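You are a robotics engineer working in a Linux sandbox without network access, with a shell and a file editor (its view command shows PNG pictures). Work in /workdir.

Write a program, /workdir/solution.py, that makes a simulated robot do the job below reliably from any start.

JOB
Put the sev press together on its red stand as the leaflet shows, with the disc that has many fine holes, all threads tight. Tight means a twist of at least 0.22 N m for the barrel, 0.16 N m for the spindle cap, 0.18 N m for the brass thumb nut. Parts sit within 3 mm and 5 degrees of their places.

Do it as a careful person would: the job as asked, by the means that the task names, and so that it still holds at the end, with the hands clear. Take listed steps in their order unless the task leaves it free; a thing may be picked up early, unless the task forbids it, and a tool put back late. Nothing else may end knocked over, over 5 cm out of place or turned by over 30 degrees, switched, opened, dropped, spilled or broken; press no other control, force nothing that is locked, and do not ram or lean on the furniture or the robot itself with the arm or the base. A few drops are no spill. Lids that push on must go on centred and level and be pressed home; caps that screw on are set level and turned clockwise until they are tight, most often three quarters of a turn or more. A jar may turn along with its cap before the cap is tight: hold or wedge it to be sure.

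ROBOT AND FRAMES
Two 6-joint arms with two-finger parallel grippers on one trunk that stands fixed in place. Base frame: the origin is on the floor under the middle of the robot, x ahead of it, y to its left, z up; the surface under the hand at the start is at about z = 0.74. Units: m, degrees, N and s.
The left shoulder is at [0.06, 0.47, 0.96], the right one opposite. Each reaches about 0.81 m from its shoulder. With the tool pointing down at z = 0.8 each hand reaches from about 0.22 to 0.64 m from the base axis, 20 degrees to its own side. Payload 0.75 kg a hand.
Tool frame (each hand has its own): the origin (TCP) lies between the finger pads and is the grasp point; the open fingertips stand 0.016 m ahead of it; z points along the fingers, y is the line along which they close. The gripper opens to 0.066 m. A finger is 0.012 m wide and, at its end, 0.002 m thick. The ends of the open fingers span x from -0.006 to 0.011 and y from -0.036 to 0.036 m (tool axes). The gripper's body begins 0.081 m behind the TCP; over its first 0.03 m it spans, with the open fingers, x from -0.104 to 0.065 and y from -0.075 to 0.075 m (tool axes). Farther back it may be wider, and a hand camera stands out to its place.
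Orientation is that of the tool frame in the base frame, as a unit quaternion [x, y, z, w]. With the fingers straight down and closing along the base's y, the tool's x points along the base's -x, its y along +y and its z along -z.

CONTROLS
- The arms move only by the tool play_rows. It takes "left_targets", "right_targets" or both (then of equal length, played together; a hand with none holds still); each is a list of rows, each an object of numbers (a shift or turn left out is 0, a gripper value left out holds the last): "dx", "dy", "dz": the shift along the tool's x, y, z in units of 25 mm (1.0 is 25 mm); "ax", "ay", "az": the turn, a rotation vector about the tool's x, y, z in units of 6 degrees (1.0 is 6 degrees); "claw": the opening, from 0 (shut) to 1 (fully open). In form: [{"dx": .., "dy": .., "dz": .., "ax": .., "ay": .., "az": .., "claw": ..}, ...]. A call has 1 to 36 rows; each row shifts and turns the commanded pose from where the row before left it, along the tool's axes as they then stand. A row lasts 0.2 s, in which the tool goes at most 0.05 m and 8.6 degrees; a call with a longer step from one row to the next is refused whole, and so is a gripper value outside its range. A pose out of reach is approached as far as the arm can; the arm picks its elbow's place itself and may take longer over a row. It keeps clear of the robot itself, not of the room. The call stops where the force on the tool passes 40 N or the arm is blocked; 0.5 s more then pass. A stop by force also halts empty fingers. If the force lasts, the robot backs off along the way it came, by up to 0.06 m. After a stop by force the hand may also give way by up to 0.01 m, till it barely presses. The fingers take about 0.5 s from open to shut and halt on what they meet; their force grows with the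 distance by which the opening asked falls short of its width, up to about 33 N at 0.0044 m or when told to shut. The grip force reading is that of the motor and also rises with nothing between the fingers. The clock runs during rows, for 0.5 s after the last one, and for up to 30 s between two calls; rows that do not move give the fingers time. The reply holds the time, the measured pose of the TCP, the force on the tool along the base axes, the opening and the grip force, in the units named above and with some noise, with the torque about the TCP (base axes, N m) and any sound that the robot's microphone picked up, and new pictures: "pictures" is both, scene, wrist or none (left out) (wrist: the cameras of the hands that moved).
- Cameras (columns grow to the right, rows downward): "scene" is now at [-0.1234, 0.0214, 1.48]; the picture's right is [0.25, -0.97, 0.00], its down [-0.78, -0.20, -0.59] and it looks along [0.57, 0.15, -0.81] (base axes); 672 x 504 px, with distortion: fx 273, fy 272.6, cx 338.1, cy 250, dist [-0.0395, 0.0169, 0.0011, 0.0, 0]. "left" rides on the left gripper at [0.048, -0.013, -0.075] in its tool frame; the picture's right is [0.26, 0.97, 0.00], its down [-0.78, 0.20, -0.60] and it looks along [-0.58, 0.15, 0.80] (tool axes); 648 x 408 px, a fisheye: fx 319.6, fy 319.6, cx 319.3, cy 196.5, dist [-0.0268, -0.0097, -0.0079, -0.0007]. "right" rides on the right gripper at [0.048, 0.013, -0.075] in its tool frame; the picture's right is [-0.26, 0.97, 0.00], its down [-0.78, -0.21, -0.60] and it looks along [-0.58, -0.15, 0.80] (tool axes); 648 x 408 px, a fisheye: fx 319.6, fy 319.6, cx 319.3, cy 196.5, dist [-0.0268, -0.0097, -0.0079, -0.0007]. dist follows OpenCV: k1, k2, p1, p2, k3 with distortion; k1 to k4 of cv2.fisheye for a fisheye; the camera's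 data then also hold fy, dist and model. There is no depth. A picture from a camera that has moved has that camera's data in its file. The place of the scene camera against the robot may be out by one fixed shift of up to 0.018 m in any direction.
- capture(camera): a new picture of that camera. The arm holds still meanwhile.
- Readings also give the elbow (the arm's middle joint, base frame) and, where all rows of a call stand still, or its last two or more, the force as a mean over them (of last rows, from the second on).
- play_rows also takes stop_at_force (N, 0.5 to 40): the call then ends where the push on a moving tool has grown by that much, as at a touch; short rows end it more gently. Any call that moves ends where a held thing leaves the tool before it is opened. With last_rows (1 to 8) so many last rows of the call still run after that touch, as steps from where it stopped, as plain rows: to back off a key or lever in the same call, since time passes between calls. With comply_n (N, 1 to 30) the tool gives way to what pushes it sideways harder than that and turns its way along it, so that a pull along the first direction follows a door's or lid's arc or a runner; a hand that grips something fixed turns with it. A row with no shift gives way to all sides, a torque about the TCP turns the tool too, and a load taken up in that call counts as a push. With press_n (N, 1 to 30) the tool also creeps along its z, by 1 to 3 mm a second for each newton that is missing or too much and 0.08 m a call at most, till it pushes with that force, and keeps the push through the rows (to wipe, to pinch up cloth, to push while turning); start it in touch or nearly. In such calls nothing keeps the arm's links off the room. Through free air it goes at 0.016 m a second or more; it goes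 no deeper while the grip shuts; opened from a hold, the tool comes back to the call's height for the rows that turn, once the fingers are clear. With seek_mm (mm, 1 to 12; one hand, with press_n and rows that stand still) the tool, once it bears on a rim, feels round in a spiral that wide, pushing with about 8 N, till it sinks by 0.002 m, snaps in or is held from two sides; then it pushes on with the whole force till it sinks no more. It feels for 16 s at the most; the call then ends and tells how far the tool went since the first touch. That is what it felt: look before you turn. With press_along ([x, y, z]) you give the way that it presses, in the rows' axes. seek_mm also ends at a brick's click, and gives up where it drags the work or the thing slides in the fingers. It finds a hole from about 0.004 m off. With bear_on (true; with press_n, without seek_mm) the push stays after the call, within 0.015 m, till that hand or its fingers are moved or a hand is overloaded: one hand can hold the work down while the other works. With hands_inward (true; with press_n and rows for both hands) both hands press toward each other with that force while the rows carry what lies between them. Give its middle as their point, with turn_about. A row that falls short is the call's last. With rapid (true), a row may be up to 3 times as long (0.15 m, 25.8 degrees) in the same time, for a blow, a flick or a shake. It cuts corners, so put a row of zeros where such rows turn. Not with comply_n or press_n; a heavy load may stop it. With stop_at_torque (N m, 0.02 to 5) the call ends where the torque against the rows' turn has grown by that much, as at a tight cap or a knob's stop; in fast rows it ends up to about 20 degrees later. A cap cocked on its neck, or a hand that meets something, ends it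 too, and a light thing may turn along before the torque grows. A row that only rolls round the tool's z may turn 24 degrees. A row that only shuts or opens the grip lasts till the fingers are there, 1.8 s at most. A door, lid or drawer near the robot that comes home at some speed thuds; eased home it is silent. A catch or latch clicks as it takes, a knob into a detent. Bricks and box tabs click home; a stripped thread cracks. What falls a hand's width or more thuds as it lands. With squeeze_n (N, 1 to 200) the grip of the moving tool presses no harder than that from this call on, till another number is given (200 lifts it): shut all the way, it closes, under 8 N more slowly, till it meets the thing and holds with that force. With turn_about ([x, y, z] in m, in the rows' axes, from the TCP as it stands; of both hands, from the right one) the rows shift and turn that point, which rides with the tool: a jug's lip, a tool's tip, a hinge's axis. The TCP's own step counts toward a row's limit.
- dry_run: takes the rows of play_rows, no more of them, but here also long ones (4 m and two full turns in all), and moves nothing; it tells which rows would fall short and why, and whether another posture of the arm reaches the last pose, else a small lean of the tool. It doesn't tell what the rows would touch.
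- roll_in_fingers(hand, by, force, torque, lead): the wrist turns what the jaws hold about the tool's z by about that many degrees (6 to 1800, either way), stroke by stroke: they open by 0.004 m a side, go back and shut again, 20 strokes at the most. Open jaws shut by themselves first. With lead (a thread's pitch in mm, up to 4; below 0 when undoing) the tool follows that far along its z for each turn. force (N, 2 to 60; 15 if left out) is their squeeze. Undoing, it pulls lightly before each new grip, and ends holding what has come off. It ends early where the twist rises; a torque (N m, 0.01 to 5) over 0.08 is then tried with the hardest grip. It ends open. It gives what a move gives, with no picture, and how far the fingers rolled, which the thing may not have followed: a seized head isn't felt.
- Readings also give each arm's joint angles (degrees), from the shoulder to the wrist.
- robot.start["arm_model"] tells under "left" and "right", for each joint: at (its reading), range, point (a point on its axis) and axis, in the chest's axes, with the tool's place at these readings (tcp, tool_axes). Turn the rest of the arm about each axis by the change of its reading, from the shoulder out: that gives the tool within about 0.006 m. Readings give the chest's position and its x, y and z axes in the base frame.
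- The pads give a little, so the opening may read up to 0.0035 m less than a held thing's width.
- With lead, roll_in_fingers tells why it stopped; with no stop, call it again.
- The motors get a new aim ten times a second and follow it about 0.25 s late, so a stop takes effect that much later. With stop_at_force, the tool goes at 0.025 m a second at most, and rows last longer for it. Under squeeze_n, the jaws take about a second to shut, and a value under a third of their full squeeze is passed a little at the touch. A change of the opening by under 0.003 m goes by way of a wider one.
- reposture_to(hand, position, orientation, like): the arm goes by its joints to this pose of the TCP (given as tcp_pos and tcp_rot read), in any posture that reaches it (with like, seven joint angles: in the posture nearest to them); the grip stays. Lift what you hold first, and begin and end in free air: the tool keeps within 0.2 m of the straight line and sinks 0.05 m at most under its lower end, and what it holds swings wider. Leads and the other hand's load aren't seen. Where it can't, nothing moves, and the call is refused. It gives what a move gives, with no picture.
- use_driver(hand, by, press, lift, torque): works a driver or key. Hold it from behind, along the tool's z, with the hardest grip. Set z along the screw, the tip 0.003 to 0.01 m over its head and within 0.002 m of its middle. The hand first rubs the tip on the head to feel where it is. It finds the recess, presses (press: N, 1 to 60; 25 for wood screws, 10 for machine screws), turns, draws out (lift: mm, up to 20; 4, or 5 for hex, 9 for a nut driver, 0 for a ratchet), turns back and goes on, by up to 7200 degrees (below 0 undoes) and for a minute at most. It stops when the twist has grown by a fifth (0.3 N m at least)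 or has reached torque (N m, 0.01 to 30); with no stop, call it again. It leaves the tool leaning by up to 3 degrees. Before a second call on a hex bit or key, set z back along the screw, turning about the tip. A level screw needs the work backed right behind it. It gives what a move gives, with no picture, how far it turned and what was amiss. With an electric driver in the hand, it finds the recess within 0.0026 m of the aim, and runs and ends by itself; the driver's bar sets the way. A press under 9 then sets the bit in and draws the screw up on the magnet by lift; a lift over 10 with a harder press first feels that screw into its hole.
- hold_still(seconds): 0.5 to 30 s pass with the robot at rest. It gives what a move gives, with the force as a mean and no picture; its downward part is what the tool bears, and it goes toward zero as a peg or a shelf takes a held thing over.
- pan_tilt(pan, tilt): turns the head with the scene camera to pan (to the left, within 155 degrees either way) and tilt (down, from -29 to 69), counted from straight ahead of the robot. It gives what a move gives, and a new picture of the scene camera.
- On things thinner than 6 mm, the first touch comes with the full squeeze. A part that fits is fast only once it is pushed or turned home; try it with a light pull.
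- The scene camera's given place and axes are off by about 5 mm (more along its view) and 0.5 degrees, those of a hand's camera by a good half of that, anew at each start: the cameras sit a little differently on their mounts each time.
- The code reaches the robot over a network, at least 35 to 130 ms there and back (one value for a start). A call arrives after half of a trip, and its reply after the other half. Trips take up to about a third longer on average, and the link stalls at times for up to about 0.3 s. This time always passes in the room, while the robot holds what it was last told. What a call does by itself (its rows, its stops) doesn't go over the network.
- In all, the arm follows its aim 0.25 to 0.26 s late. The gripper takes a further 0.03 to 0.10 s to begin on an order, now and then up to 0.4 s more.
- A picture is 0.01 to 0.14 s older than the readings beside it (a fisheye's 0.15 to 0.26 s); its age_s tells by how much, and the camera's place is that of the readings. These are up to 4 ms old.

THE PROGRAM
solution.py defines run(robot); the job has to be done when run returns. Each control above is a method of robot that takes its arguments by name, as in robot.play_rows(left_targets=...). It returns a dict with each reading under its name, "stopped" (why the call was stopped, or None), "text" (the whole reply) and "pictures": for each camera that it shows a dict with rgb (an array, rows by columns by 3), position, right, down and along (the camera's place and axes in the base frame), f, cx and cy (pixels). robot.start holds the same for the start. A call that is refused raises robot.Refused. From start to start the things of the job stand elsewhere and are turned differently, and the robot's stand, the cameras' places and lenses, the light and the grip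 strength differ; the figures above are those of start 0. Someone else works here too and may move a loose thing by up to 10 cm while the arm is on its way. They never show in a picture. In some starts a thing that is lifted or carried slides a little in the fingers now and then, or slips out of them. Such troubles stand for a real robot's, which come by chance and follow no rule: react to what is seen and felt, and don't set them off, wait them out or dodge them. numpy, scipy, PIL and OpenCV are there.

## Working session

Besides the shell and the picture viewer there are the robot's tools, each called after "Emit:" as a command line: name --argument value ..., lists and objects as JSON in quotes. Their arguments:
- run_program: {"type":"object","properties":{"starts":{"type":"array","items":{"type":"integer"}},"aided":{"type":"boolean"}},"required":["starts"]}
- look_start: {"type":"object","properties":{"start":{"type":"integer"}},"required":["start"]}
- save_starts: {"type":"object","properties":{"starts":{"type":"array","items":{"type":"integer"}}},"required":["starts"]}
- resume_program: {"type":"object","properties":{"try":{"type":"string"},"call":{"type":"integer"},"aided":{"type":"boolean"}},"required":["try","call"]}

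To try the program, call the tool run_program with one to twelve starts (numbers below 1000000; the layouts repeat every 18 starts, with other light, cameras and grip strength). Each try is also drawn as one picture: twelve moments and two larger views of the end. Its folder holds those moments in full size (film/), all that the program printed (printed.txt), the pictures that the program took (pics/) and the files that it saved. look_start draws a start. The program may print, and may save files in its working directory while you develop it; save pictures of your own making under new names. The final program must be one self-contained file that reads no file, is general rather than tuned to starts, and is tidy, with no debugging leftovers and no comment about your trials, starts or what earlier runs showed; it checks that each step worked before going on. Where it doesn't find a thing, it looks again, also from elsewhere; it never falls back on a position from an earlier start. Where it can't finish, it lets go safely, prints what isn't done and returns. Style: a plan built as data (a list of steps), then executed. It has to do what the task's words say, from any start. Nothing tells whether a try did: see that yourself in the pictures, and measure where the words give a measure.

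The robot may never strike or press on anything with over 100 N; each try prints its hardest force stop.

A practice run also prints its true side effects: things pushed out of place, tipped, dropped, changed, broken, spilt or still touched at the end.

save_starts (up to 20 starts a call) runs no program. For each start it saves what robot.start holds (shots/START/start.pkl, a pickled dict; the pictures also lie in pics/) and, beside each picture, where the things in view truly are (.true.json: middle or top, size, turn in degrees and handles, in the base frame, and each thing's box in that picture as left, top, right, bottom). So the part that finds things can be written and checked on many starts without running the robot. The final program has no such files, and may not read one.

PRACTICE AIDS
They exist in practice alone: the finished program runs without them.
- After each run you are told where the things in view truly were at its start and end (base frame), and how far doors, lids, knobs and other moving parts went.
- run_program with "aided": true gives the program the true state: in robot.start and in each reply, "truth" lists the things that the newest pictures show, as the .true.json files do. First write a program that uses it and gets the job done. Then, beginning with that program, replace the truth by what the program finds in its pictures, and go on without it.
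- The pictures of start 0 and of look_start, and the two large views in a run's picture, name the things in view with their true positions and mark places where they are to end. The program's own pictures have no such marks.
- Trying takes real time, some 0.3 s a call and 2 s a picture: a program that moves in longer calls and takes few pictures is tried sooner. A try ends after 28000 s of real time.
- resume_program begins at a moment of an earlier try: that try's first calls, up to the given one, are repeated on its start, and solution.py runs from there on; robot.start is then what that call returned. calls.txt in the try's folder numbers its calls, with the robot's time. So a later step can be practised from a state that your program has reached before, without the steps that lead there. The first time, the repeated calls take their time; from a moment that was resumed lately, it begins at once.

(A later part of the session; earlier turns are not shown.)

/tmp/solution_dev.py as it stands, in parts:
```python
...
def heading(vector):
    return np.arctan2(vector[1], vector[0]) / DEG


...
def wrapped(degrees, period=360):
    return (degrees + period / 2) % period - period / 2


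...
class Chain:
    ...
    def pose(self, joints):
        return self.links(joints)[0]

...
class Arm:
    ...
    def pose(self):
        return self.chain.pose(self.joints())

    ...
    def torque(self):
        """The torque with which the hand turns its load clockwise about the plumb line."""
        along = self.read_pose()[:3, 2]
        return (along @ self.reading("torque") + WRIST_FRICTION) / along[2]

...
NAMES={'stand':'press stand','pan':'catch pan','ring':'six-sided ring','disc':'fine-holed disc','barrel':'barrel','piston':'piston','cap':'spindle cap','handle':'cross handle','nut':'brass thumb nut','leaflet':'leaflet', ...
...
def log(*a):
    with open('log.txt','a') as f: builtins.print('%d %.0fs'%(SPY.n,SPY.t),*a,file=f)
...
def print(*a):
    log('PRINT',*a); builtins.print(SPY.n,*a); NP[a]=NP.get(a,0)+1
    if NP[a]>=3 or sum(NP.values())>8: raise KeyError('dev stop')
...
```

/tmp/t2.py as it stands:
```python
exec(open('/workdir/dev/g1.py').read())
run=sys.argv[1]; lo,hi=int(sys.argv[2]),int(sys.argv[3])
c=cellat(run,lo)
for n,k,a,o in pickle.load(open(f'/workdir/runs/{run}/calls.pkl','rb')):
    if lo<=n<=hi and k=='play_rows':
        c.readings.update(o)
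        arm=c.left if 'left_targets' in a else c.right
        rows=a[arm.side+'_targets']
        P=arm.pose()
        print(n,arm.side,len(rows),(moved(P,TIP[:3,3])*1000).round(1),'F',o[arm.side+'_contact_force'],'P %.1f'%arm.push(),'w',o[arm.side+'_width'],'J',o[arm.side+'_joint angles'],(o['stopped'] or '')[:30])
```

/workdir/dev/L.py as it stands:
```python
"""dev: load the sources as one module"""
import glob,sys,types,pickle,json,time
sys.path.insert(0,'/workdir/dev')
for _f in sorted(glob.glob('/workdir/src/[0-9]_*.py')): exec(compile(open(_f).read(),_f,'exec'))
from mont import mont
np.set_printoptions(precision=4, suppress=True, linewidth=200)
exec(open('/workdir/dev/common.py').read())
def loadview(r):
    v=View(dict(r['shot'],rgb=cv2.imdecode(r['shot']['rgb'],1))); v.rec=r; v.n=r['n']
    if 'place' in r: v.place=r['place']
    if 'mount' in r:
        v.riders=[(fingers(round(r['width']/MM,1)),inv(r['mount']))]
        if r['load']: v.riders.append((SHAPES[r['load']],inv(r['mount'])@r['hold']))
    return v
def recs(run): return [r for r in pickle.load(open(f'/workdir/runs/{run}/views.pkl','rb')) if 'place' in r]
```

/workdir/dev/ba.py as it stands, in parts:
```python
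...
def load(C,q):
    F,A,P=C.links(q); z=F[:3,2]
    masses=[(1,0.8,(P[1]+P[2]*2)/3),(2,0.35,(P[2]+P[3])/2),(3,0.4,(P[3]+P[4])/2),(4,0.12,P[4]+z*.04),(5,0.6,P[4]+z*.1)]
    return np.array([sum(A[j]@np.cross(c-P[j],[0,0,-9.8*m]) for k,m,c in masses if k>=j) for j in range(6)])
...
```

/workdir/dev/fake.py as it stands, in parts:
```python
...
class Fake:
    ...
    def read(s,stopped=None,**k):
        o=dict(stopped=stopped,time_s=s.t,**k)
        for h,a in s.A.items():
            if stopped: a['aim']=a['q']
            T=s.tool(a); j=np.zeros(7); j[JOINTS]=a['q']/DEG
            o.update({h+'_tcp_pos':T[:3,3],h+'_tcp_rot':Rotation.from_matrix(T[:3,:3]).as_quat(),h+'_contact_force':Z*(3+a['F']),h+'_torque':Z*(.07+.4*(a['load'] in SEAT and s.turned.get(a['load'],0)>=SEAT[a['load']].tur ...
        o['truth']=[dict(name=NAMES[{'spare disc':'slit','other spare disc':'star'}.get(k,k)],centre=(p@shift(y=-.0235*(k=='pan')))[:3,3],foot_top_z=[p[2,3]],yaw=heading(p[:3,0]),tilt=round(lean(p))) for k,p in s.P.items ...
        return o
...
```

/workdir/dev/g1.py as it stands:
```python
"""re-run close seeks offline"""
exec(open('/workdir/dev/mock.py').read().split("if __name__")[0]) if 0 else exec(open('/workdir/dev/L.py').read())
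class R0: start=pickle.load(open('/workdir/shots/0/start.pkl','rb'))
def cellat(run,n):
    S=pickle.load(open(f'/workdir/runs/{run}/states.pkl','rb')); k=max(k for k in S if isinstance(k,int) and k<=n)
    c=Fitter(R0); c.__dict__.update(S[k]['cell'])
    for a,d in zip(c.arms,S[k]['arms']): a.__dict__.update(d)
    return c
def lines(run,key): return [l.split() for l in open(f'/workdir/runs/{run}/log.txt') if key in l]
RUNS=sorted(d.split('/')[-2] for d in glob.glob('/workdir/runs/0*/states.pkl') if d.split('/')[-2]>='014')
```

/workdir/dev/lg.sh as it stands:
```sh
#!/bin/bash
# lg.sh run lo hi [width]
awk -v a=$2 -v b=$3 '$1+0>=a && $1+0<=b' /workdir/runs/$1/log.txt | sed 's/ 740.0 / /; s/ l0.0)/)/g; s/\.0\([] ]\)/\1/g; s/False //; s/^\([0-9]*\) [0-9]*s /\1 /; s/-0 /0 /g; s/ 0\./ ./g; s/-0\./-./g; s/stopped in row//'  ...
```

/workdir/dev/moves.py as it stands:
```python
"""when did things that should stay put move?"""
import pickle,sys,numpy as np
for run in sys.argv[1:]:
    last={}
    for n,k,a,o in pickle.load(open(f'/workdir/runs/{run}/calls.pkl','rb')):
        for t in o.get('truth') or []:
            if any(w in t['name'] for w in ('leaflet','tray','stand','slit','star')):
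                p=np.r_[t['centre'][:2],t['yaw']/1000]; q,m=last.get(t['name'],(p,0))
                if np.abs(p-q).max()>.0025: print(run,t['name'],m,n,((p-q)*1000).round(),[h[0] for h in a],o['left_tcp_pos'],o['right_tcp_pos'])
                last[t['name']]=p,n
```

```bash
cd /workdir && sed -n 120,233p src/1_shapes.py
```

```text
    def distance(self, points):
        outside = (points @ self.planes[:, :3].T + self.planes[:, 3]).max(1)
        if self.hole:
            walls = self.hole.planes[self.hole.planes[:, 2] < 0.99]
            outside = np.maximum(outside, -(points @ walls[:, :3].T + walls[:, 3]).max(1))
        return outside

    def edges(self, eye, gap):
        """Points about gap apart on the creases and the contour, the piece of edge at each, and whether it is a crease."""
        facing = self.sides[:, :, :3] @ eye + self.sides[:, :, 3] > 0
        shown = self.sharp | ((facing[:, 0] != facing[:, 1]) & (self.stuff is not None))
        ends = self.ends[shown]
        start = self.corners[ends[:, 0]]
        along = self.corners[ends[:, 1]] - start
        count = np.maximum(1, np.round(norm(along, axis=1) / gap)).astype(int)
        edge = np.repeat(np.arange(len(count)), count)
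        index = np.arange(count.sum()) - (np.cumsum(count) - count)[edge]
        piece = along[edge] / count[edge, None]
        return start[edge] + piece * (index[:, None] + 0.5), piece, self.sharp[shown][edge]


def lathe(*rings, sides=40, at=(0, 0)):
    """Corners of a turned or many-sided body from (width across flats, height) pairs."""
    around = np.arange(sides) * 2 * np.pi / sides
    scale = 0.5 / np.cos(np.pi / sides)
    return [(at[0] + width * scale * np.cos(a), at[1] + width * scale * np.sin(a), z)
            for width, z in rings for a in around]


def rod(width, low, high, **rest):
    return lathe((width, low), (width, high), **rest)


def box(length, width, low, high, at=(0, 0)):
    return [(at[0] + x * length, at[1] + y * width, z) for x, y, z in product((-.5, .5), (-.5, .5), (low, high))]


def rounded(length, width, *rings, at=(0, 0)):
    """Corners of a box that has the turned body of the rings at each of its upright edges."""
    return [corner for x, y in product((-.5, .5), repeat=2)
            for corner in lathe(*rings, sides=12, at=(at[0] + x * length, at[1] + y * width))]


def slab(length, width, low, high, radius, at=(0, 0)):
    """Corners of a box with all its edges rounded."""
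    cuts = [(2 * radius * np.cos(a) * np.cos(15 * DEG), radius * (1 - np.sin(a))) for a in np.arange(4) * 30 * DEG]
    rings = [(across, z) for across, inset in cuts for z in (low + inset, high - inset)]
    return rounded(length - 2 * radius, width - 2 * radius, *rings, at=at)


def tray(stuff):
    return Solid(stuff, rounded(222, 202, (24, 0), (27, 9.5)), rounded(222, 202, (21, 4), (22, 9.5)))


@lru_cache(maxsize=None)
def fingers(opening_mm):
    blade = [*product((-1, 8.9), (0, 2), [15.6]),
             (23.85, 7.6, -60), (23.85, 35.1, -60), (-28.3, 7.6, -60), (-28.3, 12, -60)]
    knuckle = [(x, y, z) for x, z, y in rod(13.5, 6, 26, sides=20, at=(23.4, -52.7))]
    root = list(product((-16, 26), (7, 27), (-60, -90)))
    return [Solid(stuff, (np.array(corners) + (0, opening_mm / 2, 0)) * (1, side, 1))
            for side in (-1, 1) for stuff, corners in (("finger", blade), ("finger", knuckle), ("unseen", root))]


DISCS = ("disc", "spare disc", "other spare disc")
SHAPES = {
    "stand": [Solid("red", slab(150, 132, 1.5, 8, 2)), Solid("red", box(144, 80, 60, 66), rod(44, 60, 66)),
              Solid("red", rod(68.5, 66, 72, sides=6), rod(60, 66, 72, sides=6)),
              Solid("red", box(60, 6, 8, 18, at=(0, 55))),
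              *(Solid("steel", rod(14, 8, 60, sides=16, at=(x, 0))) for x in (-62, 62))],
    "pan": [Solid("steel", lathe((91, 0), (101, 22)), lathe((89.6, 2.4), (97.6, 22))),
            Solid("dark", box(17.4, 48, 15, 22, at=(0, -74)))],
    "ring": [Solid("brass", rod(58, 4, 16, sides=6), rod(51.5, 4, 16)),
             Solid("brass", rod(58, 0, 4, sides=6), rod(40, 0, 4))],
    **dict.fromkeys(DISCS, [Solid("brass", rod(49, 0, 2))]),
    "barrel": [Solid("brass", rod(49.3, 0, 88), rod(44.5, 0, 88))],
    "piston": [Solid("steel", rod(43.3, 0, 7)), Solid("steel", rod(14, 7, 31.5, sides=20))],
    "cap": [Solid("brass", lathe((58, 0), (58, 15), (21, 16.6))), Solid("brass", rod(21, 16.6, 27, sides=20)),
            Solid("steel", rod(11, 27, 66.5, sides=16)), Solid("steel", rod(17.8, 66.5, 70, sides=20)),
            Solid("steel", box(7.8, 7.8, 70, 77)), Solid("steel", rod(5, 77, 87, sides=16))],
    "handle": [Solid("brass", box(65.4, 19, 3.2, 10.8), box(9.5, 9.5, 3.2, 10.8)),
               *(Solid("wood", slab(29, 19.5, 0, 14, 4, at=(x, 0))) for x in (-47.3, 47.3))],
    "nut": [Solid("brass", lathe((26, 5), (26, 14), (10, 18), sides=28)),
            Solid("brass", rod(15.4, 0, 5, sides=20), rod(6.6, 0, 5, sides=16)), Solid("dark", rod(6.6, 0.1, 5, sides=16))],
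    "leaflet": [Solid("paper", [(x, y, z) for x in (-210, 210) for y, z in ((-96, 0), (40, 265), (-92, 0))])],
    "green tray": [tray("green"), *(Solid("wood", rod(22, 4, 17.5, sides=12, at=(x, -72))) for x in (-78, 0, 78))],
    "grey tray": [tray("grey"), *(Solid("wood", box(8, 40, 4, 16, at=(x, -76))) for x in (-67, -23))],
}
BACK_STOP, PAN_HANDLE, SQUARE = 3, 1, 4  # places of these solids in their shapes


@dataclass(frozen=True)
class Part:
    """How a loose part lies and is handled. Lengths in mm, angles in degrees."""
    pinch: tuple          # where the fingers take it
    width: float          # how wide it is there
    falls: tuple = ()     # the leans at which it can come to rest when it isn't upright
    closings: tuple = ()  # turns at which the fingers can take it; none if it is round
    alike: int = 0        # turn after which it is the same again; 0 if it is round
    thick: float = 0      # how thick it is, if it is taken by its faces when it stands on edge
    mass: float = 0.1     # kg, at the most
    shows: float = 0.52   # the share of its outline that pictures show at the least


PARTS = {
    **dict.fromkeys(DISCS, Part((0, 0, 2), 49, shows=0.6)),
    "ring": Part((0, 0, 12), 58, (90, 180), tuple(range(0, 360, 60)), 60, 16),
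    "barrel": Part((0, 0, 66), 50, (90,), mass=0.26, shows=0.44),
    "cap": Part((0, 0, 9), 58, (110,), mass=0.18),
    "handle": Part((0, 0, 7.5), 19, (90,), (0, 180), 180, 7.6, shows=0.47),
    "pan": Part((0, -66, 17), 17.5, (), (90, 270), 360),
    "piston": Part((0, 0, 26), 14, (121,), shows=0.58),
    "nut": Part((0, 0, 10), 26, (43, 90, 180)),
}
```

```bash
cd /workdir && export OPENBLAS_NUM_THREADS=1; bash dev/lg.sh 021_start85 70 215 150 | grep -v '^[0-9]* seek' | head -70
```

```text
71 PICK left pan tilt (10, 0) eff .14 open 32 (493.2 489.5 746.4 y4.7)
73 confirm pan .77 [2.2 -.1 -2.5 | 0 0 .5]
75 PRINT Trouble: the pan is no longer where it was; trying again.
83 press 2 .78/455 [0 .3 0 | 0 0 -.1] true (373 169 y17.0)
87 PICK left pan tilt (20, 0) eff .29 open 32 (467.3 429.8 745.9 y14.0)
89 confirm pan .83 [0.2 .4 0 | 0 0 -8.9]
91 confirm pan .80 [-.2 .3 -.1 | 0 0 -0]
98 advance left 1.1 [0.7 .6 1 | -.2 0 .1] P 4.7 
103 inhand pan [-2.5 .1 2.3 | 0 -1 .1] .82 (159.2 227.9 30.9 y-12.3 l0.9) true (160.6 226.4 32 y-13 t0) w .0169
105 inhand pan [-.2 .2 .1 | 0 0 -.2] .70 (-33.7 -102.4 87.6 y0.1 l1.3) true (-32.6 -103.5 88 y0 t1) w .0169
105 press 1 .24/4 [0 0 0 | 0 0 0] true (373 169 y17.0)
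107 inhand pan [-.1 .2 .1 | 0 0 -.2] .67 (-35.9 -104 24.2 y0.5 l0.5) true (-35.4 -105.8 26 y0 t0) w .0169
107 press 1 .00/0 [0 0 0 | 0 0 0] true (373 169 y17.0)
109 inhand pan [0 -.1 -.1 | 0 0 .2] .70 (-29.5 -84.9 27.4 y0.1 l0.2) true (-28.3 -86 29 y0 t1) w .0169
109 press 1 .00/0 [0 0 0 | 0 0 0] true (373 169 y17.0)
111 inhand pan [0 .1 .1 | 0 0 -0] .60 (-16.4 -59.2 27 y0.2 l0.2) true (-15.3 -60.7 28 y0 t1) w .0169
111 press 1 .90/25 [-.1 .3 0 | 0 0 0] true (373 169 y17.0)
113 inhand pan [0 -.1 0 | 0 0 .1] .68 (-3.3 -29.5 27.5 y-.2 l0.2) true (-1.4 -30.3 28 y-1 t1) w .0169
113 press 1 .63/50 [-.4 .2 0 | 0 0 -0] true (373 169 y17.0)
115 inhand pan [0 0 0 | 0 0 -.1] .60 (0 -5.3 28.1 y-.1 l0.1) true (0.4 -5.9 29 y0 t1) w .0169
115 press 1 .63/83 [0.1 -.2 0 | 0 0 -.1] true (373 169 y17.0)
125   stopped:  1 (left hand): the force on the tool passed its limit at 40 N (the readings are from after the stop); the commanded pose is now the me
143 MOVED stand [-9.3 15.5 24.7 | 0 0 -1.3]
143 press 4 .76/987 [-9.3 15.5 0 | 0 0 -1.3] true (364 185 y15.0)
143 MEASURE pan .53/180 (3.2 -9.2 8.2 y-.2 l4.2) true (3.4 -8.6 8 y1 t0)
143 PRINT Trouble: the pan doesn't sit right; trying again.
149 press 2 .79/454 [0.1 -.1 0 | 0 0 0] true (364 185 y15.0)
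157 press 4 .77/1050 [-.3 .1 0 | 0 0 0] true (364 185 y15.0)
157 MEASURE pan .43/140 (2.9 -10.4 5.9 y0.8 l1.5) true (3.4 -8.6 8 y1 t0)
157 PICK left pan tilt (0, 1) eff .01 open 32 (375.9 174.2 745.7 y16.3 l1.5)
165 advance left .6 [0.5 -.4 .6 | .1 -.1 .1] P 4.8 
186 press 4 .75/1054 [0.2 -.1 0 | 0 0 -0] true (364 185 y15.0)
186 MEASURE pan .53/239 (0.5 1.6 9.6 y-.1) true (0 1.7 8 y1 t0)
186 MARK pan
190 PICK left ring tilt (-20, 0) eff .32 open 66 (445.1 -2.1 744.6 y30.1)
192 confirm ring .72 [0.1 .4 -.2 | 0 0 -.1]
194 confirm ring .62 [0.2 -.2 .3 | 0 0 0]
201 advance left 1 [0.4 .6 1.1 | .2 0 0] P 4.2 
206 inhand ring [-.7 .2 -.3 | 0 0 -.1] .63 (23.1 -197.1 32.4 y14.9 l0.4) true (24.8 -197.1 31 y-105 t0) w .0576
208 inhand ring [0.1 0 0 | 0 0 -0] .57 (-.7 3.4 94.8 y-.1 l0.4) true (-1.2 3.4 93 y-120 t0) w .0576
208 press 1 .75/178 [-.3 .5 0 | 0 0 .1] true (364 185 y15.0)
210 inhand ring [0 0 -.2 | 0 0 .3] .50 (0.8 -1.4 82.3 y-.3 l0.4) true (0.7 -1.2 81 y-120 t1) w .0576
210 press 1 .76/167 [-.2 -.1 0 | 0 0 .1] true (364 185 y15.0)
```

```bash
cd /workdir && export OPENBLAS_NUM_THREADS=1; python3 /tmp/t2.py 021_start85 112 140 | cut -c1-190
```

```text
112 left 7 [405.9  71.8 786.2] F [12.5, -13.3, -7.2] P -8.2 w 0.0169 J [44.9, 34.9, 0.0, 93.9, 17.3, 36.0, 136.4] 
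114 left 6 [401.7  96.  786.9] F [12.7, -12.0, -7.5] P -8.5 w 0.0169 J [43.1, 31.9, 0.0, 99.6, 19.4, 33.8, 132.5] 
116 left 1 [404.7  98.4 779.5] F [1.2, -1.2, 10.1] P 10.0 w 0.0169 J [42.5, 32.5, 0.0, 100.7, 21.9, 31.2, 129.6] 
117 left 1 [404.6  98.4 779.4] F [-3.8, 0.5, 9.0] P 9.1 w 0.0169 J [42.5, 32.5, 0.0, 100.6, 21.9, 31.4, 129.7] 
118 left 1 [404.4  98.3 779.3] F [-3.8, 1.0, 12.0] P 12.1 w 0.0169 J [42.4, 32.6, 0.0, 100.4, 22.1, 31.8, 129.4] 
119 left 1 [404.5  98.6 779.1] F [4.2, -2.5, 16.0] P 15.8 w 0.0169 J [42.5, 32.6, 0.0, 100.4, 21.5, 31.8, 130.0] 
120 left 1 [404.5  98.6 779.2] F [8.5, -7.4, 20.4] P 20.0 w 0.0169 J [42.5, 32.6, 0.0, 100.4, 21.5, 31.7, 130.1] 
121 left 1 [404.3  97.8 779. ] F [9.1, -7.2, 22.6] P 22.2 w 0.0169 J [42.4, 32.7, 0.0, 100.5, 22.7, 31.7, 128.7] 
122 left 1 [404.5  97.9 778.6] F [11.3, -9.0, 25.1] P 24.6 w 0.0169 J [42.6, 32.7, 0.0, 100.5, 21.6, 31.3, 130.1] 
123 left 1 [404.   98.1 778.3] F [-2.0, -0.8, 21.6] P 21.6 w 0.0169 J [42.7, 32.7, 0.0, 100.3, 21.0, 31.7, 130.6] 
124 left 1 [404.1  97.8 778.2] F [10.4, -10.0, 31.0] P 30.5 w 0.0169 J [42.7, 32.8, 0.0, 100.4, 21.2, 31.5, 130.4] 
125 left 1 [404.8  95.8 776.8] F [3.9, -2.8, -0.1] P -0.3 w 0.0169 J [42.9, 32.8, 0.0, 100.8, 22.1, 30.1, 129.9] stopped in row 1 (left hand): 
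126 left 1 [403.6  97.1 777. ] F [-1.7, -0.5, 4.3] P 4.3 w 0.0169 J [43.0, 32.8, 0.0, 100.5, 20.7, 31.0, 131.1] 
127 left 1 [403.5  97.3 777. ] F [8.2, -9.8, 13.8] P 13.4 w 0.0169 J [43.0, 32.8, 0.0, 100.5, 20.6, 31.1, 131.2] 
128 left 1 [403.8  97.4 776.9] F [-0.1, -2.9, 15.9] P 15.8 w 0.0169 J [43.0, 32.8, 0.0, 100.6, 20.4, 30.9, 131.4] 
129 left 1 [403.9  97.5 776.9] F [4.7, -5.9, 21.6] P 21.3 w 0.0169 J [43.1, 32.8, 0.0, 100.6, 20.0, 30.9, 131.9] 
130 left 1 [403.8  96.9 776.9] F [3.2, -6.5, 25.7] P 25.5 w 0.0169 J [42.9, 32.8, 0.0, 100.6, 21.5, 30.9, 130.2] 
131 left 1 [403.8  97.  776.9] F [-4.8, -0.2, 25.0] P 25.1 w 0.0169 J [43.0, 32.8, 0.0, 100.6, 20.8, 30.9, 130.9] 
132 left 2 [405.6  97.9 776.3] F [-1.2, -0.7, 25.1] P 25.1 w 0.0301 J [42.8, 33.0, 0.0, 100.4, 20.4, 31.0, 131.1] 
133 left 5 [387.1 129.6 801. ] F [9.4, -10.1, -7.7] P -9.2 w 0.031 J [41.3, 26.6, 0.0, 104.9, 17.4, 37.3, 131.8] 
134 left 2 [387.2 130.3 801.1] F [1.2, -0.7, 0.9] P 0.8 w 0.0662 J [41.3, 26.5, 0.0, 105.0, 17.4, 37.3, 131.8] 
135 left 36 [368.7 224.3 864. ] F [11.4, -8.7, -4.4] P -9.0 w 0.0662 J [33.9, 9.3, 0.0, 116.3, 12.6, 45.2, -35.6] 
136 left 7 [368.6 230.7 864.2] F [7.6, -6.6, -5.0] P -8.2 w 0.0662 J [33.3, 8.8, 0.0, 116.9, 12.0, 45.5, -46.7] 
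138 left 23 [321.2 174.3 867.5] F [-5.1, 10.3, 1.0] P 4.6 w 0.0662 J [56.2, 11.3, 0.0, 112.8, -20.4, 52.1, 72.7] 
140 left 13 [335.4 209.1 866.3] F [7.2, -7.3, -5.0] P -8.6 w 0.0662 J [45.7, 5.0, 0.0, 121.9, -7.4, 40.0, 17.3] 
```

```bash
cd /workdir && export OPENBLAS_NUM_THREADS=1; python3 dev/moves.py 021_start75 021_start71 021_start84 021_start64 | cut -c1-220; python3 /tmp/t2.py 021_start71 450 460 | cut -c1-170
```

```text
021_start71 grey tray 456 457 [-20.  62.   7.] ['r'] [0.3328, 0.5618, 0.9981] [0.4304, 0.0092, 0.8262]
021_start84 grey tray 815 816 [-1. -5.  0.] ['l'] [0.3677, -0.0709, 0.7681] [0.3267, -0.5587, 0.9945]
021_start84 grey tray 846 847 [-1. -6.  0.] ['l'] [0.3712, -0.0766, 0.7676] [0.3296, -0.5581, 0.9944]
450 right 1 [ 504.3 -252.9  756.2] F [-13.4, -7.2, 4.0] P 4.0 w 0.0634 J [29.4, 34.8, 0.0, 101.2, -17.4, 25.3, 26.6] 
451 right 1 [ 504.9 -253.1  752.6] F [-5.9, -3.6, 6.2] P 6.1 w 0.0634 J [29.4, 35.3, 0.0, 101.2, -18.1, 24.8, 27.8] 
452 right 1 [ 504.2 -252.9  748.5] F [-10.0, -3.9, 5.0] P 4.8 w 0.0634 J [29.1, 35.8, 0.0, 101.2, -16.1, 24.3, 25.5] 
453 right 1 [ 505.4 -252.7  748.9] F [-5.6, -2.9, 3.2] P 3.1 w 0.0634 J [29.0, 35.8, 0.0, 101.1, -16.4, 24.0, 25.7] 
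454 right 2 [ 506.5 -252.3  749.1] F [-4.9, -2.8, 1.5] P 1.4 w 0.0576 J [29.0, 35.8, 0.0, 101.1, -16.7, 23.7, 26.1] 
455 right 5 [ 503.3 -252.9  774. ] F [-2.4, -1.6, -11.3] P -11.2 w 0.0576 J [29.1, 32.4, 0.0, 101.0, -14.3, 28.1, 23.5] 
457 right 17 [432.1   8.2 812.9] F [-4.2, -10.0, 19.8] P 20.8 w 0.0168 J [54.2, 43.9, 0.0, 71.3, -9.1, 40.6, 10.4] 
459 right 1 [427.9   6.1 812.9] F [-8.0, -14.1, 18.7] P 20.4 w 0.0169 J [53.9, 44.5, 0.0, 69.4, -6.6, 44.2, 7.2] 
460 right 2 [419.7   0.4 786.5] F [3.0, 0.7, 3.8] P 3.7 w 0.031 J [54.1, 46.9, 0.0, 69.5, -6.1, 44.9, 7.7] 
```

```bash
cd /workdir && cat > /tmp/sq.py <<'E'
exec(open('/workdir/dev/g1.py').read())
import re
for run in sys.argv[1:]:
    L=open(f'/workdir/runs/{run}/log.txt').read().splitlines()
    m=[int(l.split()[0]) for l in L if 'MARK nut' in l]; h=[int(l.split()[0]) for l in L if 'MARK handle' in l]
    if not m or h[-1]<m[0]: continue
    c=cellat(run,m[0]); arm=c.left; T={}; out=[]
    for n,k,a,o in pickle.load(open(f'/workdir/runs/{run}/calls.pkl','rb')):
        for t in o.get('truth') or []: T[t['name']]=t
        if m[0]<=n<=h[-1] and k=='play_rows' and 'left_targets' in a:
            c.readings.update(o)
            P=arm.pose()
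            if P[2,3]<0.995 and o['left_width']<0.04:
                out.append('%d w%.0f T%.0f h%.1f t%d/%d/%d'%(n,o['left_width']*1e3,100*arm.torque(),heading(P[:3,1]),wrapped(T[NAMES['handle']]['yaw']-T[NAMES['cap']]['yaw'],90),T[NAMES['handle']]['yaw'],T[NAMES['cap']]['yaw']))
    print(run,' | '.join(out))
E
export OPENBLAS_NUM_THREADS=1; python3 /tmp/sq.py 021_start75 021_start71 021_start85 021_start54
```

```text
021_start75 1027 w35 T-13 h81.9 t8/-9/-17 | 1028 w35 T-0 h81.9 t8/-9/-17 | 1029 w35 T-2 h81.9 t8/-9/-17 | 1030 w35 T-4 h81.9 t8/-9/-17 | 1031 w35 T-6 h81.8 t8/-9/-17 | 1032 w35 T-4 h81.5 t8/-9/-17 | 1033 w19 T-1 h81.5 t9/-8/-17 | 1034 w19 T13 h81.1 t8/-9/-17 | 1035 w19 T24 h81.0 t8/-9/-17 | 1036 w19 T-7 h84.6 t9/-5/-14 | 1037 w19 T-30 h89.8 t8/-1/-9 | 1038 w19 T-38 h92.7 t8/2/-6 | 1039 w33 T-5 h93.8 t9/2/-7
021_start71 917 w34 T-5 h80.4 t7/-10/-17 | 918 w34 T-5 h80.4 t7/-10/-17 | 919 w34 T0 h80.2 t7/-10/-17 | 920 w34 T-2 h80.2 t7/-10/-17 | 921 w34 T-2 h80.2 t7/-10/-17 | 922 w19 T-3 h80.1 t7/-10/-17 | 923 w19 T19 h80.0 t7/-10/-17 | 924 w19 T30 h79.9 t8/-10/-18 | 925 w19 T-24 h82.5 t7/-8/-15 | 926 w19 T-44 h88.1 t8/-2/-10 | 927 w19 T-51 h92.1 t7/1/-6 | 928 w33 T-8 h93.5 t7/1/-6
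021_start85 1016 w34 T-5 h56.5 t-6/-33/-27 | 1017 w34 T-6 h56.5 t-6/-33/-27 | 1018 w34 T-7 h57.0 t-6/-33/-27 | 1019 w34 T2 h56.8 t-6/-33/-27 | 1020 w34 T0 h56.3 t-6/-33/-27 | 1021 w19 T-4 h56.3 t-6/-33/-27 | 1022 w19 T23 h56.2 t-7/-34/-27 | 1023 w19 T28 h56.1 t-7/-34/-27 | 1024 w19 T-24 h59.0 t-7/-31/-24 | 1025 w19 T-39 h64.8 t-7/-26/-19 | 1026 w19 T-37 h68.1 t-6/-22/-16 | 1027 w33 T-4 h68.2 t-6/-22/-16
021_start54 882 w35 T-8 h18.2 t3/-71/16 | 883 w35 T-5 h18.3 t3/-71/16 | 884 w35 T-5 h18.3 t3/-71/16 | 885 w35 T-9 h18.3 t3/-71/16 | 886 w35 T-3 h18.3 t3/-71/16 | 887 w19 T-9 h18.3 t3/-71/16 | 888 w19 T23 h17.9 t3/-71/16 | 889 w19 T18 h17.7 t3/-71/16 | 890 w19 T-31 h20.1 t3/-69/18 | 891 w19 T-45 h27.0 t3/-63/24 | 892 w19 T-54 h29.2 t3/-61/26 | 893 w33 T-8 h31.1 t3/-61/26
```

```bash
cd /workdir && cat > /tmp/sq2.py <<'E'
exec(open('/workdir/dev/g1.py').read())
import re
for run in sys.argv[1:]:
    run=run.split('/')[-1]
    try: L=open(f'/workdir/runs/{run}/log.txt').read().splitlines()
    except: continue
    m=[int(l.split()[0]) for l in L if 'MARK nut' in l]; h=[int(l.split()[0]) for l in L if 'MARK handle' in l]
    if not m or h[-1]<m[0]: continue
    T={}; out=[]
    def st():
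        y={k:T[NAMES[k]]['yaw'] for k in('stand','ring','barrel','cap','handle','nut')}
        return np.array([y['stand'],y['ring']-y['stand'],y['barrel']-y['ring'],y['cap']-y['barrel'],wrapped(y['handle']-y['cap'],90),y['nut']-y['cap']])
    S={}
    for n,k,a,o in pickle.load(open(f'/workdir/runs/{run}/calls.pkl','rb')):
        for t in o.get('truth') or []: T[t['name']]=t
        if n in(h[0],m[0],h[-1]): S[n]=st()
    print(run,'handle keyed %d, after nut %d, end %d'%(S[h[0]][4],S[m[0]][4],S[h[-1]][4]),'change s,r,b,c,h,n',[int(wrapped(v)) for v in S[h[-1]]-S[m[0]]])
E
export OPENBLAS_NUM_THREADS=1; python3 /tmp/sq2.py runs/01[5-9]_* runs/02[01]_*
```

```text
020_start55 handle keyed 8, after nut 4, end 4 change s,r,b,c,h,n [0, 6, 0, 4, 0, 0]
020_start62 handle keyed -7, after nut -2, end -2 change s,r,b,c,h,n [0, 6, 0, 5, 0, 0]
020_start63 handle keyed -1, after nut 0, end 1 change s,r,b,c,h,n [0, 5, 0, 6, 1, 0]
020_start67 handle keyed 1, after nut -2, end -1 change s,r,b,c,h,n [0, 5, 0, 6, 1, 1]
021_start54 handle keyed 6, after nut 3, end 3 change s,r,b,c,h,n [0, 3, 0, 7, 0, 0]
021_start64 handle keyed -7, after nut -3, end -3 change s,r,b,c,h,n [0, 5, -1, 6, 0, 1]
021_start71 handle keyed 9, after nut 7, end 7 change s,r,b,c,h,n [0, 6, 0, 5, 0, 0]
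021_start75 handle keyed 1, after nut 8, end 9 change s,r,b,c,h,n [0, 6, -1, 5, 1, 0]
021_start84 handle keyed -3, after nut -1, end 0 change s,r,b,c,h,n [0, 4, 0, 6, 1, 0]
021_start85 handle keyed -9, after nut -6, end -6 change s,r,b,c,h,n [0, 6, 0, 5, 0, 0]
```

```bash
cd /workdir && cat > /tmp/sq3.py <<'E'
exec(open('/workdir/dev/g1.py').read())
import re
for run in sys.argv[1:]:
    run=run.split('/')[-1]
    try: L=open(f'/workdir/runs/{run}/log.txt').read().splitlines()
    except: continue
    m=[int(l.split()[0]) for l in L if 'MARK nut' in l]; h=[int(l.split()[0]) for l in L if 'MARK handle' in l]
    if not m or not h: continue
    T={}; out=[]; last=None
    for n,k,a,o in pickle.load(open(f'/workdir/runs/{run}/calls.pkl','rb')):
        for t in o.get('truth') or []: T[t['name']]=t
        if h[0]-40<=n<=m[0] and .95<T[NAMES['handle']]['centre'][2]<.967:
            y={k:T[NAMES[k]]['yaw'] for k in('cap','handle')}
            r=int(wrapped(y['handle']-y['cap'],90)); z=T[NAMES['nut']]['centre'][2]
            if last is None or abs(r-last)>1 or n==m[0]:
                out.append('%d:%d(%s w%d c%d)'%(n-h[0],r,'n%.0f'%(1e3*z-976) if z>.95 else '',1e3*o['left_width'],y['cap'])); last=r
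    print(run[1:3]+run[9:],' '.join(out))
E
export OPENBLAS_NUM_THREADS=1; python3 /tmp/sq3.py runs/01[6-9]_* runs/02[01]_* | cut -c1-330
```

```text
Traceback (most recent call last):
  File "/tmp/sq3.py", line 16, in <module>
    out.append('%d:%d(%s w%d c%d)'%(n-h[0],r,'n%.0f'%(1e3*z-976) if z>.95 else '',1e3*o['left_width'],y['cap'])); last=r
                                                                                      ~^^^^^^^^^^^^^^
KeyError: 'left_width'
```

```bash
cd /workdir && sed -i "s/1e3\*o\['left_width'\]/1e3*o.get('left_width',0)/" /tmp/sq3.py; export OPENBLAS_NUM_THREADS=1; python3 /tmp/sq3.py runs/01[6-9]_* runs/02[01]_* | cut -c1-300
```

```text
1741 -6:3( w32 c12) 30:0(n7 w24 c14) 305:0(n0 w0 c12)
1743 -11:-2( w18 c-177) 166:0(n2 w38 c-177) 251:0(n0 w0 c-178)
1750 -12:-1( w18 c-171) 96:1(n3 w24 c-171) 160:-1(n0 w24 c-173) 243:0(n0 w0 c178)
1751 -11:-10( w18 c-95) 77:-8(n5 w24 c-96) 140:-6(n2 w24 c-96) 212:-6(n0 w0 c-102)
1838 -35:-6( w18 c-109) -9:-8( w18 c-109) -7:0( w18 c-109) 141:2(n3 w38 c-110) 181:4(n2 w39 c-110) 297:2(n0 w24 c-110) 309:2(n0 w0 c-110)
1840 -15:8( w18 c32) -7:11( w18 c36) -6:9( w32 c36) 117:7(n5 w38 c35) 160:5(n4 w24 c35) 195:3(n3 w25 c35) 284:1(n1 w24 c35) 372:1(n0 w0 c32)
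1847 -20:-2( w18 c-77) -12:-4( w18 c-77) -8:4( w18 c-77) 189:0(n2 w25 c-77) 284:-1(n0 w0 c-77)
1852 -37:6( w18 c-179) -29:4( w18 c-179) -27:2( w18 c-179) -24:0( w18 c-179) -21:-2( w18 c-179) -19:-4( w18 c-179) -16:-6( w18 c-179) -14:-8( w18 c-179) -12:-10( w18 c-179) -7:-4( w18 c-179) 71:10(n6 w24 c-179) 99:8(n4 w24 c-179) 339:7(n0 w0 c178)
2055 -11:8( w18 c84) 87:6(n5 w24 c84) 150:4(n2 w24 c84) 244:4(n0 w0 c82)
2062 -8:-7( w18 c40) 122:-5(n6 w24 c40) 158:-2(n3 w24 c39) 250:-2(n0 w0 c34)
2063 -14:-1( w18 c-103) 65:1(n6 w24 c-103) 208:0(n0 w0 c-109)
2067 -12:2( w18 c33) 86:0(n6 w24 c33) 194:-2(n0 w24 c33) 223:-2(n0 w0 c30)
2154 -11:7( w18 c23) 73:5(n6 w24 c23) 157:3(n1 w24 c23) 217:3(n0 w0 c16)
2164 -13:-7( w18 c-149) 72:-4(n6 w24 c-149) 179:-2(n0 w24 c-150) 244:-3(n0 w0 c-152)
2171 -11:9( w18 c-15) 144:7(n0 w24 c-15) 171:7(n0 w0 c-17)
2175 -11:1( w18 c-16) 104:3(n4 w38 c-16) 121:5(n3 w25 c-17) 123:7(n3 w39 c-17) 214:9(n0 w38 c-16) 285:8(n0 w0 c-17)
2184 -12:-3( w18 c14) 127:-1(n5 w24 c14) 347:-1(n0 w0 c6)
2185 -11:-9( w18 c-21) 96:-6(n7 w24 c-21) 242:-6(n0 w0 c-27)
```

```bash
cd /workdir && for r in runs/01[7-9]_* runs/02[01]_*; do [ -f $r/log.txt ] && grep -q "MARK nut" $r/log.txt && echo $(basename $r) $(grep "WOUND nut" $r/log.txt | awk '{printf "%s:%s ", $5, $6}' | cut -c1-150); done; grep -h "MEASURE handle" runs/02[01]_*/log.txt | sed 's/.*handle//' | cut -c1-80 | head -24
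```

```text
017_start41
017_start43
017_start50
017_start51
018_start38 938:0.10 1175:0.15 2170:0.18 2199:0.29 2232:0.27
018_start40 0:0.15 361:0.09 773:0.09 2180:0.24 2203:0.20 2220:0.17
018_start47 217:0.01 1065:0.08 1757:0.09 1817:0.04 1884:0.21 2140:0.16 2169:0.23
018_start52 2151:0.25 2185:0.09 2208:0.12 2228:0.11 2244:0.11 2260:0.16 2278:0.15 2294:0.18 2310:0.18 2327:0.22 2347:0.27 2362:0.29
020_start55 2175:0.29 2203:0.25 2212:0.16 2222:0.31
020_start62 2149:0.31 2182:0.33
020_start63 2156:0.33 2193:0.32
020_start67 2172:0.35 2201:0.32
021_start54 2164:0.28 2191:0.35
021_start64 2150:0.27 2184:0.21 2195:0.13 2206:0.28
021_start71 2146:0.32 2182:0.38
021_start75 2179:0.28 2210:0.08 2217:0.27 2237:0.11
021_start84 2159:0.28 2198:0.19 2207:0.14 2216:0.28
021_start85 2153:0.33 2187:0.33
 0.72/195 (0.2 0.4 215.8 y162.9 l0.0) true (0.0 0.0 216.0 y163.0 t0)
 0.73/177 (-0.0 0.2 215.1 y156.9 l0.0) true (0.0 0.0 216.0 y157.0 t0)
 0.69/146 (1.5 -0.2 214.9 y166.9 l0.0) true (0.0 0.0 216.0 y167.0 t0)
 0.82/205 (-0.2 -0.5 222.1 y-104.3 l12.0) true (0.7 -1.9 212.0 y-104.0 t12)
 0.81/208 (-0.3 -0.5 222.2 y-104.0 l11.9) true (0.7 -1.9 212.0 y-104.0 t12)
 0.84/206 (0.3 0.2 215.7 y145.2 l0.0) true (0.0 0.0 216.0 y144.0 t0)
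 0.82/177 (-0.2 0.5 215.1 y143.4 l0.0) true (0.0 0.0 216.0 y143.0 t0)
 0.78/177 (-0.3 0.5 215.2 y154.5 l0.0) true (0.0 0.0 216.0 y154.0 t0)
 0.79/195 (-0.3 0.4 216.5 y-11.7 l0.0) true (0.0 0.0 216.0 y-11.0 t0)
 0.76/157 (0.4 0.4 215.8 y-16.1 l0.0) true (1.0 0.1 216.0 y-16.0 t0)
 0.81/156 (0.5 0.5 215.5 y-4.6 l0.0) true (1.0 0.1 216.0 y-4.0 t0)
 0.81/181 (-0.2 0.5 216.0 y107.7 l0.0) true (0.0 0.0 216.0 y107.0 t0)
 0.78/154 (-0.4 0.5 215.3 y101.3 l0.0) true (0.0 0.0 216.0 y101.0 t0)
 0.78/153 (-0.5 0.4 215.3 y112.9 l0.0) true (0.0 0.0 216.0 y113.0 t0)
 0.72/183 (0.4 0.2 216.0 y130.6 l0.0) true (0.0 0.0 216.0 y130.0 t0)
 0.78/160 (0.6 0.4 215.4 y120.3 l0.0) true (0.0 0.0 216.0 y120.0 t0)
 0.77/166 (0.5 0.2 215.7 y130.2 l0.0) true (-1.2 0.8 216.0 y130.0 t0)
 0.67/179 (0.2 0.1 216.0 y-150.9 l0.0) true (0.0 0.0 216.0 y-151.0 t0)
 0.67/145 (0.2 0.4 215.7 y-150.4 l0.0) true (-0.1 1.0 216.0 y-150.0 t0)
 0.67/144 (0.1 0.5 215.7 y-140.1 l0.0) true (-1.1 0.9 216.0 y-140.0 t0)
 0.82/196 (0.0 0.1 215.9 y82.1 l0.0) true (0.0 0.0 216.0 y-98.0 t0)
 0.71/154 (0.1 0.3 215.7 y78.1 l0.0) true (0.0 0.0 216.0 y-102.0 t0)
 0.75/153 (0.0 0.2 215.7 y89.3 l0.0) true (0.0 0.0 216.0 y-91.0 t0)
 0.77/198 (-0.2 -0.4 216.2 y124.9 l0.0) true (0.0 0.0 216.0 y125.0 t0)
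```

```bash
cd /workdir && cat > /tmp/tr.py <<'E'
exec(open('/workdir/dev/g1.py').read())
run=sys.argv[1]; last={}
for n,k,a,o in pickle.load(open(f'/workdir/runs/{run}/calls.pkl','rb')):
    for t in o.get('truth') or []:
        if 'tray' in t['name'] or t['name']==NAMES['stand']:
            p=np.r_[t['centre'][:2],t['yaw']/1000]
            if t['name'] not in last or norm(p-last[t['name']])>.004: print(n,t['name'],p.round(3)); last[t['name']]=p
E
export OPENBLAS_NUM_THREADS=1; python3 /tmp/tr.py 021_start71; bash dev/lg.sh 021_start71 440 480 130 | grep -v seek; python3 /tmp/tr.py 021_start75;  tail -5 runs/021_start71/printed.txt | cut -c1-300
```

```text
1 press stand [0.444 0.196 0.092]
1 green tray [ 0.461  0.43  -0.094]
1 grey tray [ 0.439 -0.075 -0.09 ]
457 grey tray [ 0.419 -0.013 -0.083]
441 PICK right cap tilt (-20, 0) eff .20 open 66 (506.8 -252.6 740.5 y-.7)
443 confirm cap .71 [-.9 -.4 1 | 0 0 -.3]
445 confirm cap .69 [-.1 .4 1.3 | 0 0 -2.8]
452 advance left .4 [-1.4 -.3 0 | .1 .2 .1] P 4.8 
456 inhand cap [-1.3 0 .1 | 0 0 -.7] .55 (-453.1 -44.6 28.4 y-95.2 l0.9) true (-453.9 -47.2 25 y-96 t1) w .0576
456 LAY right cap (420 0 744 y29.3)
459 advance left 9.5 [4.9 -.2 9.5 | .2 -1.3 0] P 20.4 (-206.4 22.2 -2 y-59 t31)
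467 MOVED grey tray [-23.4 65.8 -.1 | 0 0 6.7]
471 PICK left cap tilt (10, 0) eff 1.23 open 66 (426.5 -36.3 743.9 y-.7)
473 confirm cap .89 [0.4 -.7 .1 | 0 0 .5]
475 confirm cap .77 [0.1 .4 .5 | 0 0 3.4]
1 press stand [ 0.474  0.069 -0.131]
1 green tray [ 0.448  0.314 -0.089]
1 grey tray [ 0.439 -0.175 -0.09 ]
368 press stand [ 0.473  0.069 -0.135]
638 press stand [ 0.47   0.071 -0.14 ]
119 Trouble: the ring is no longer where it was; trying again.
946 The sev press is put together.
```

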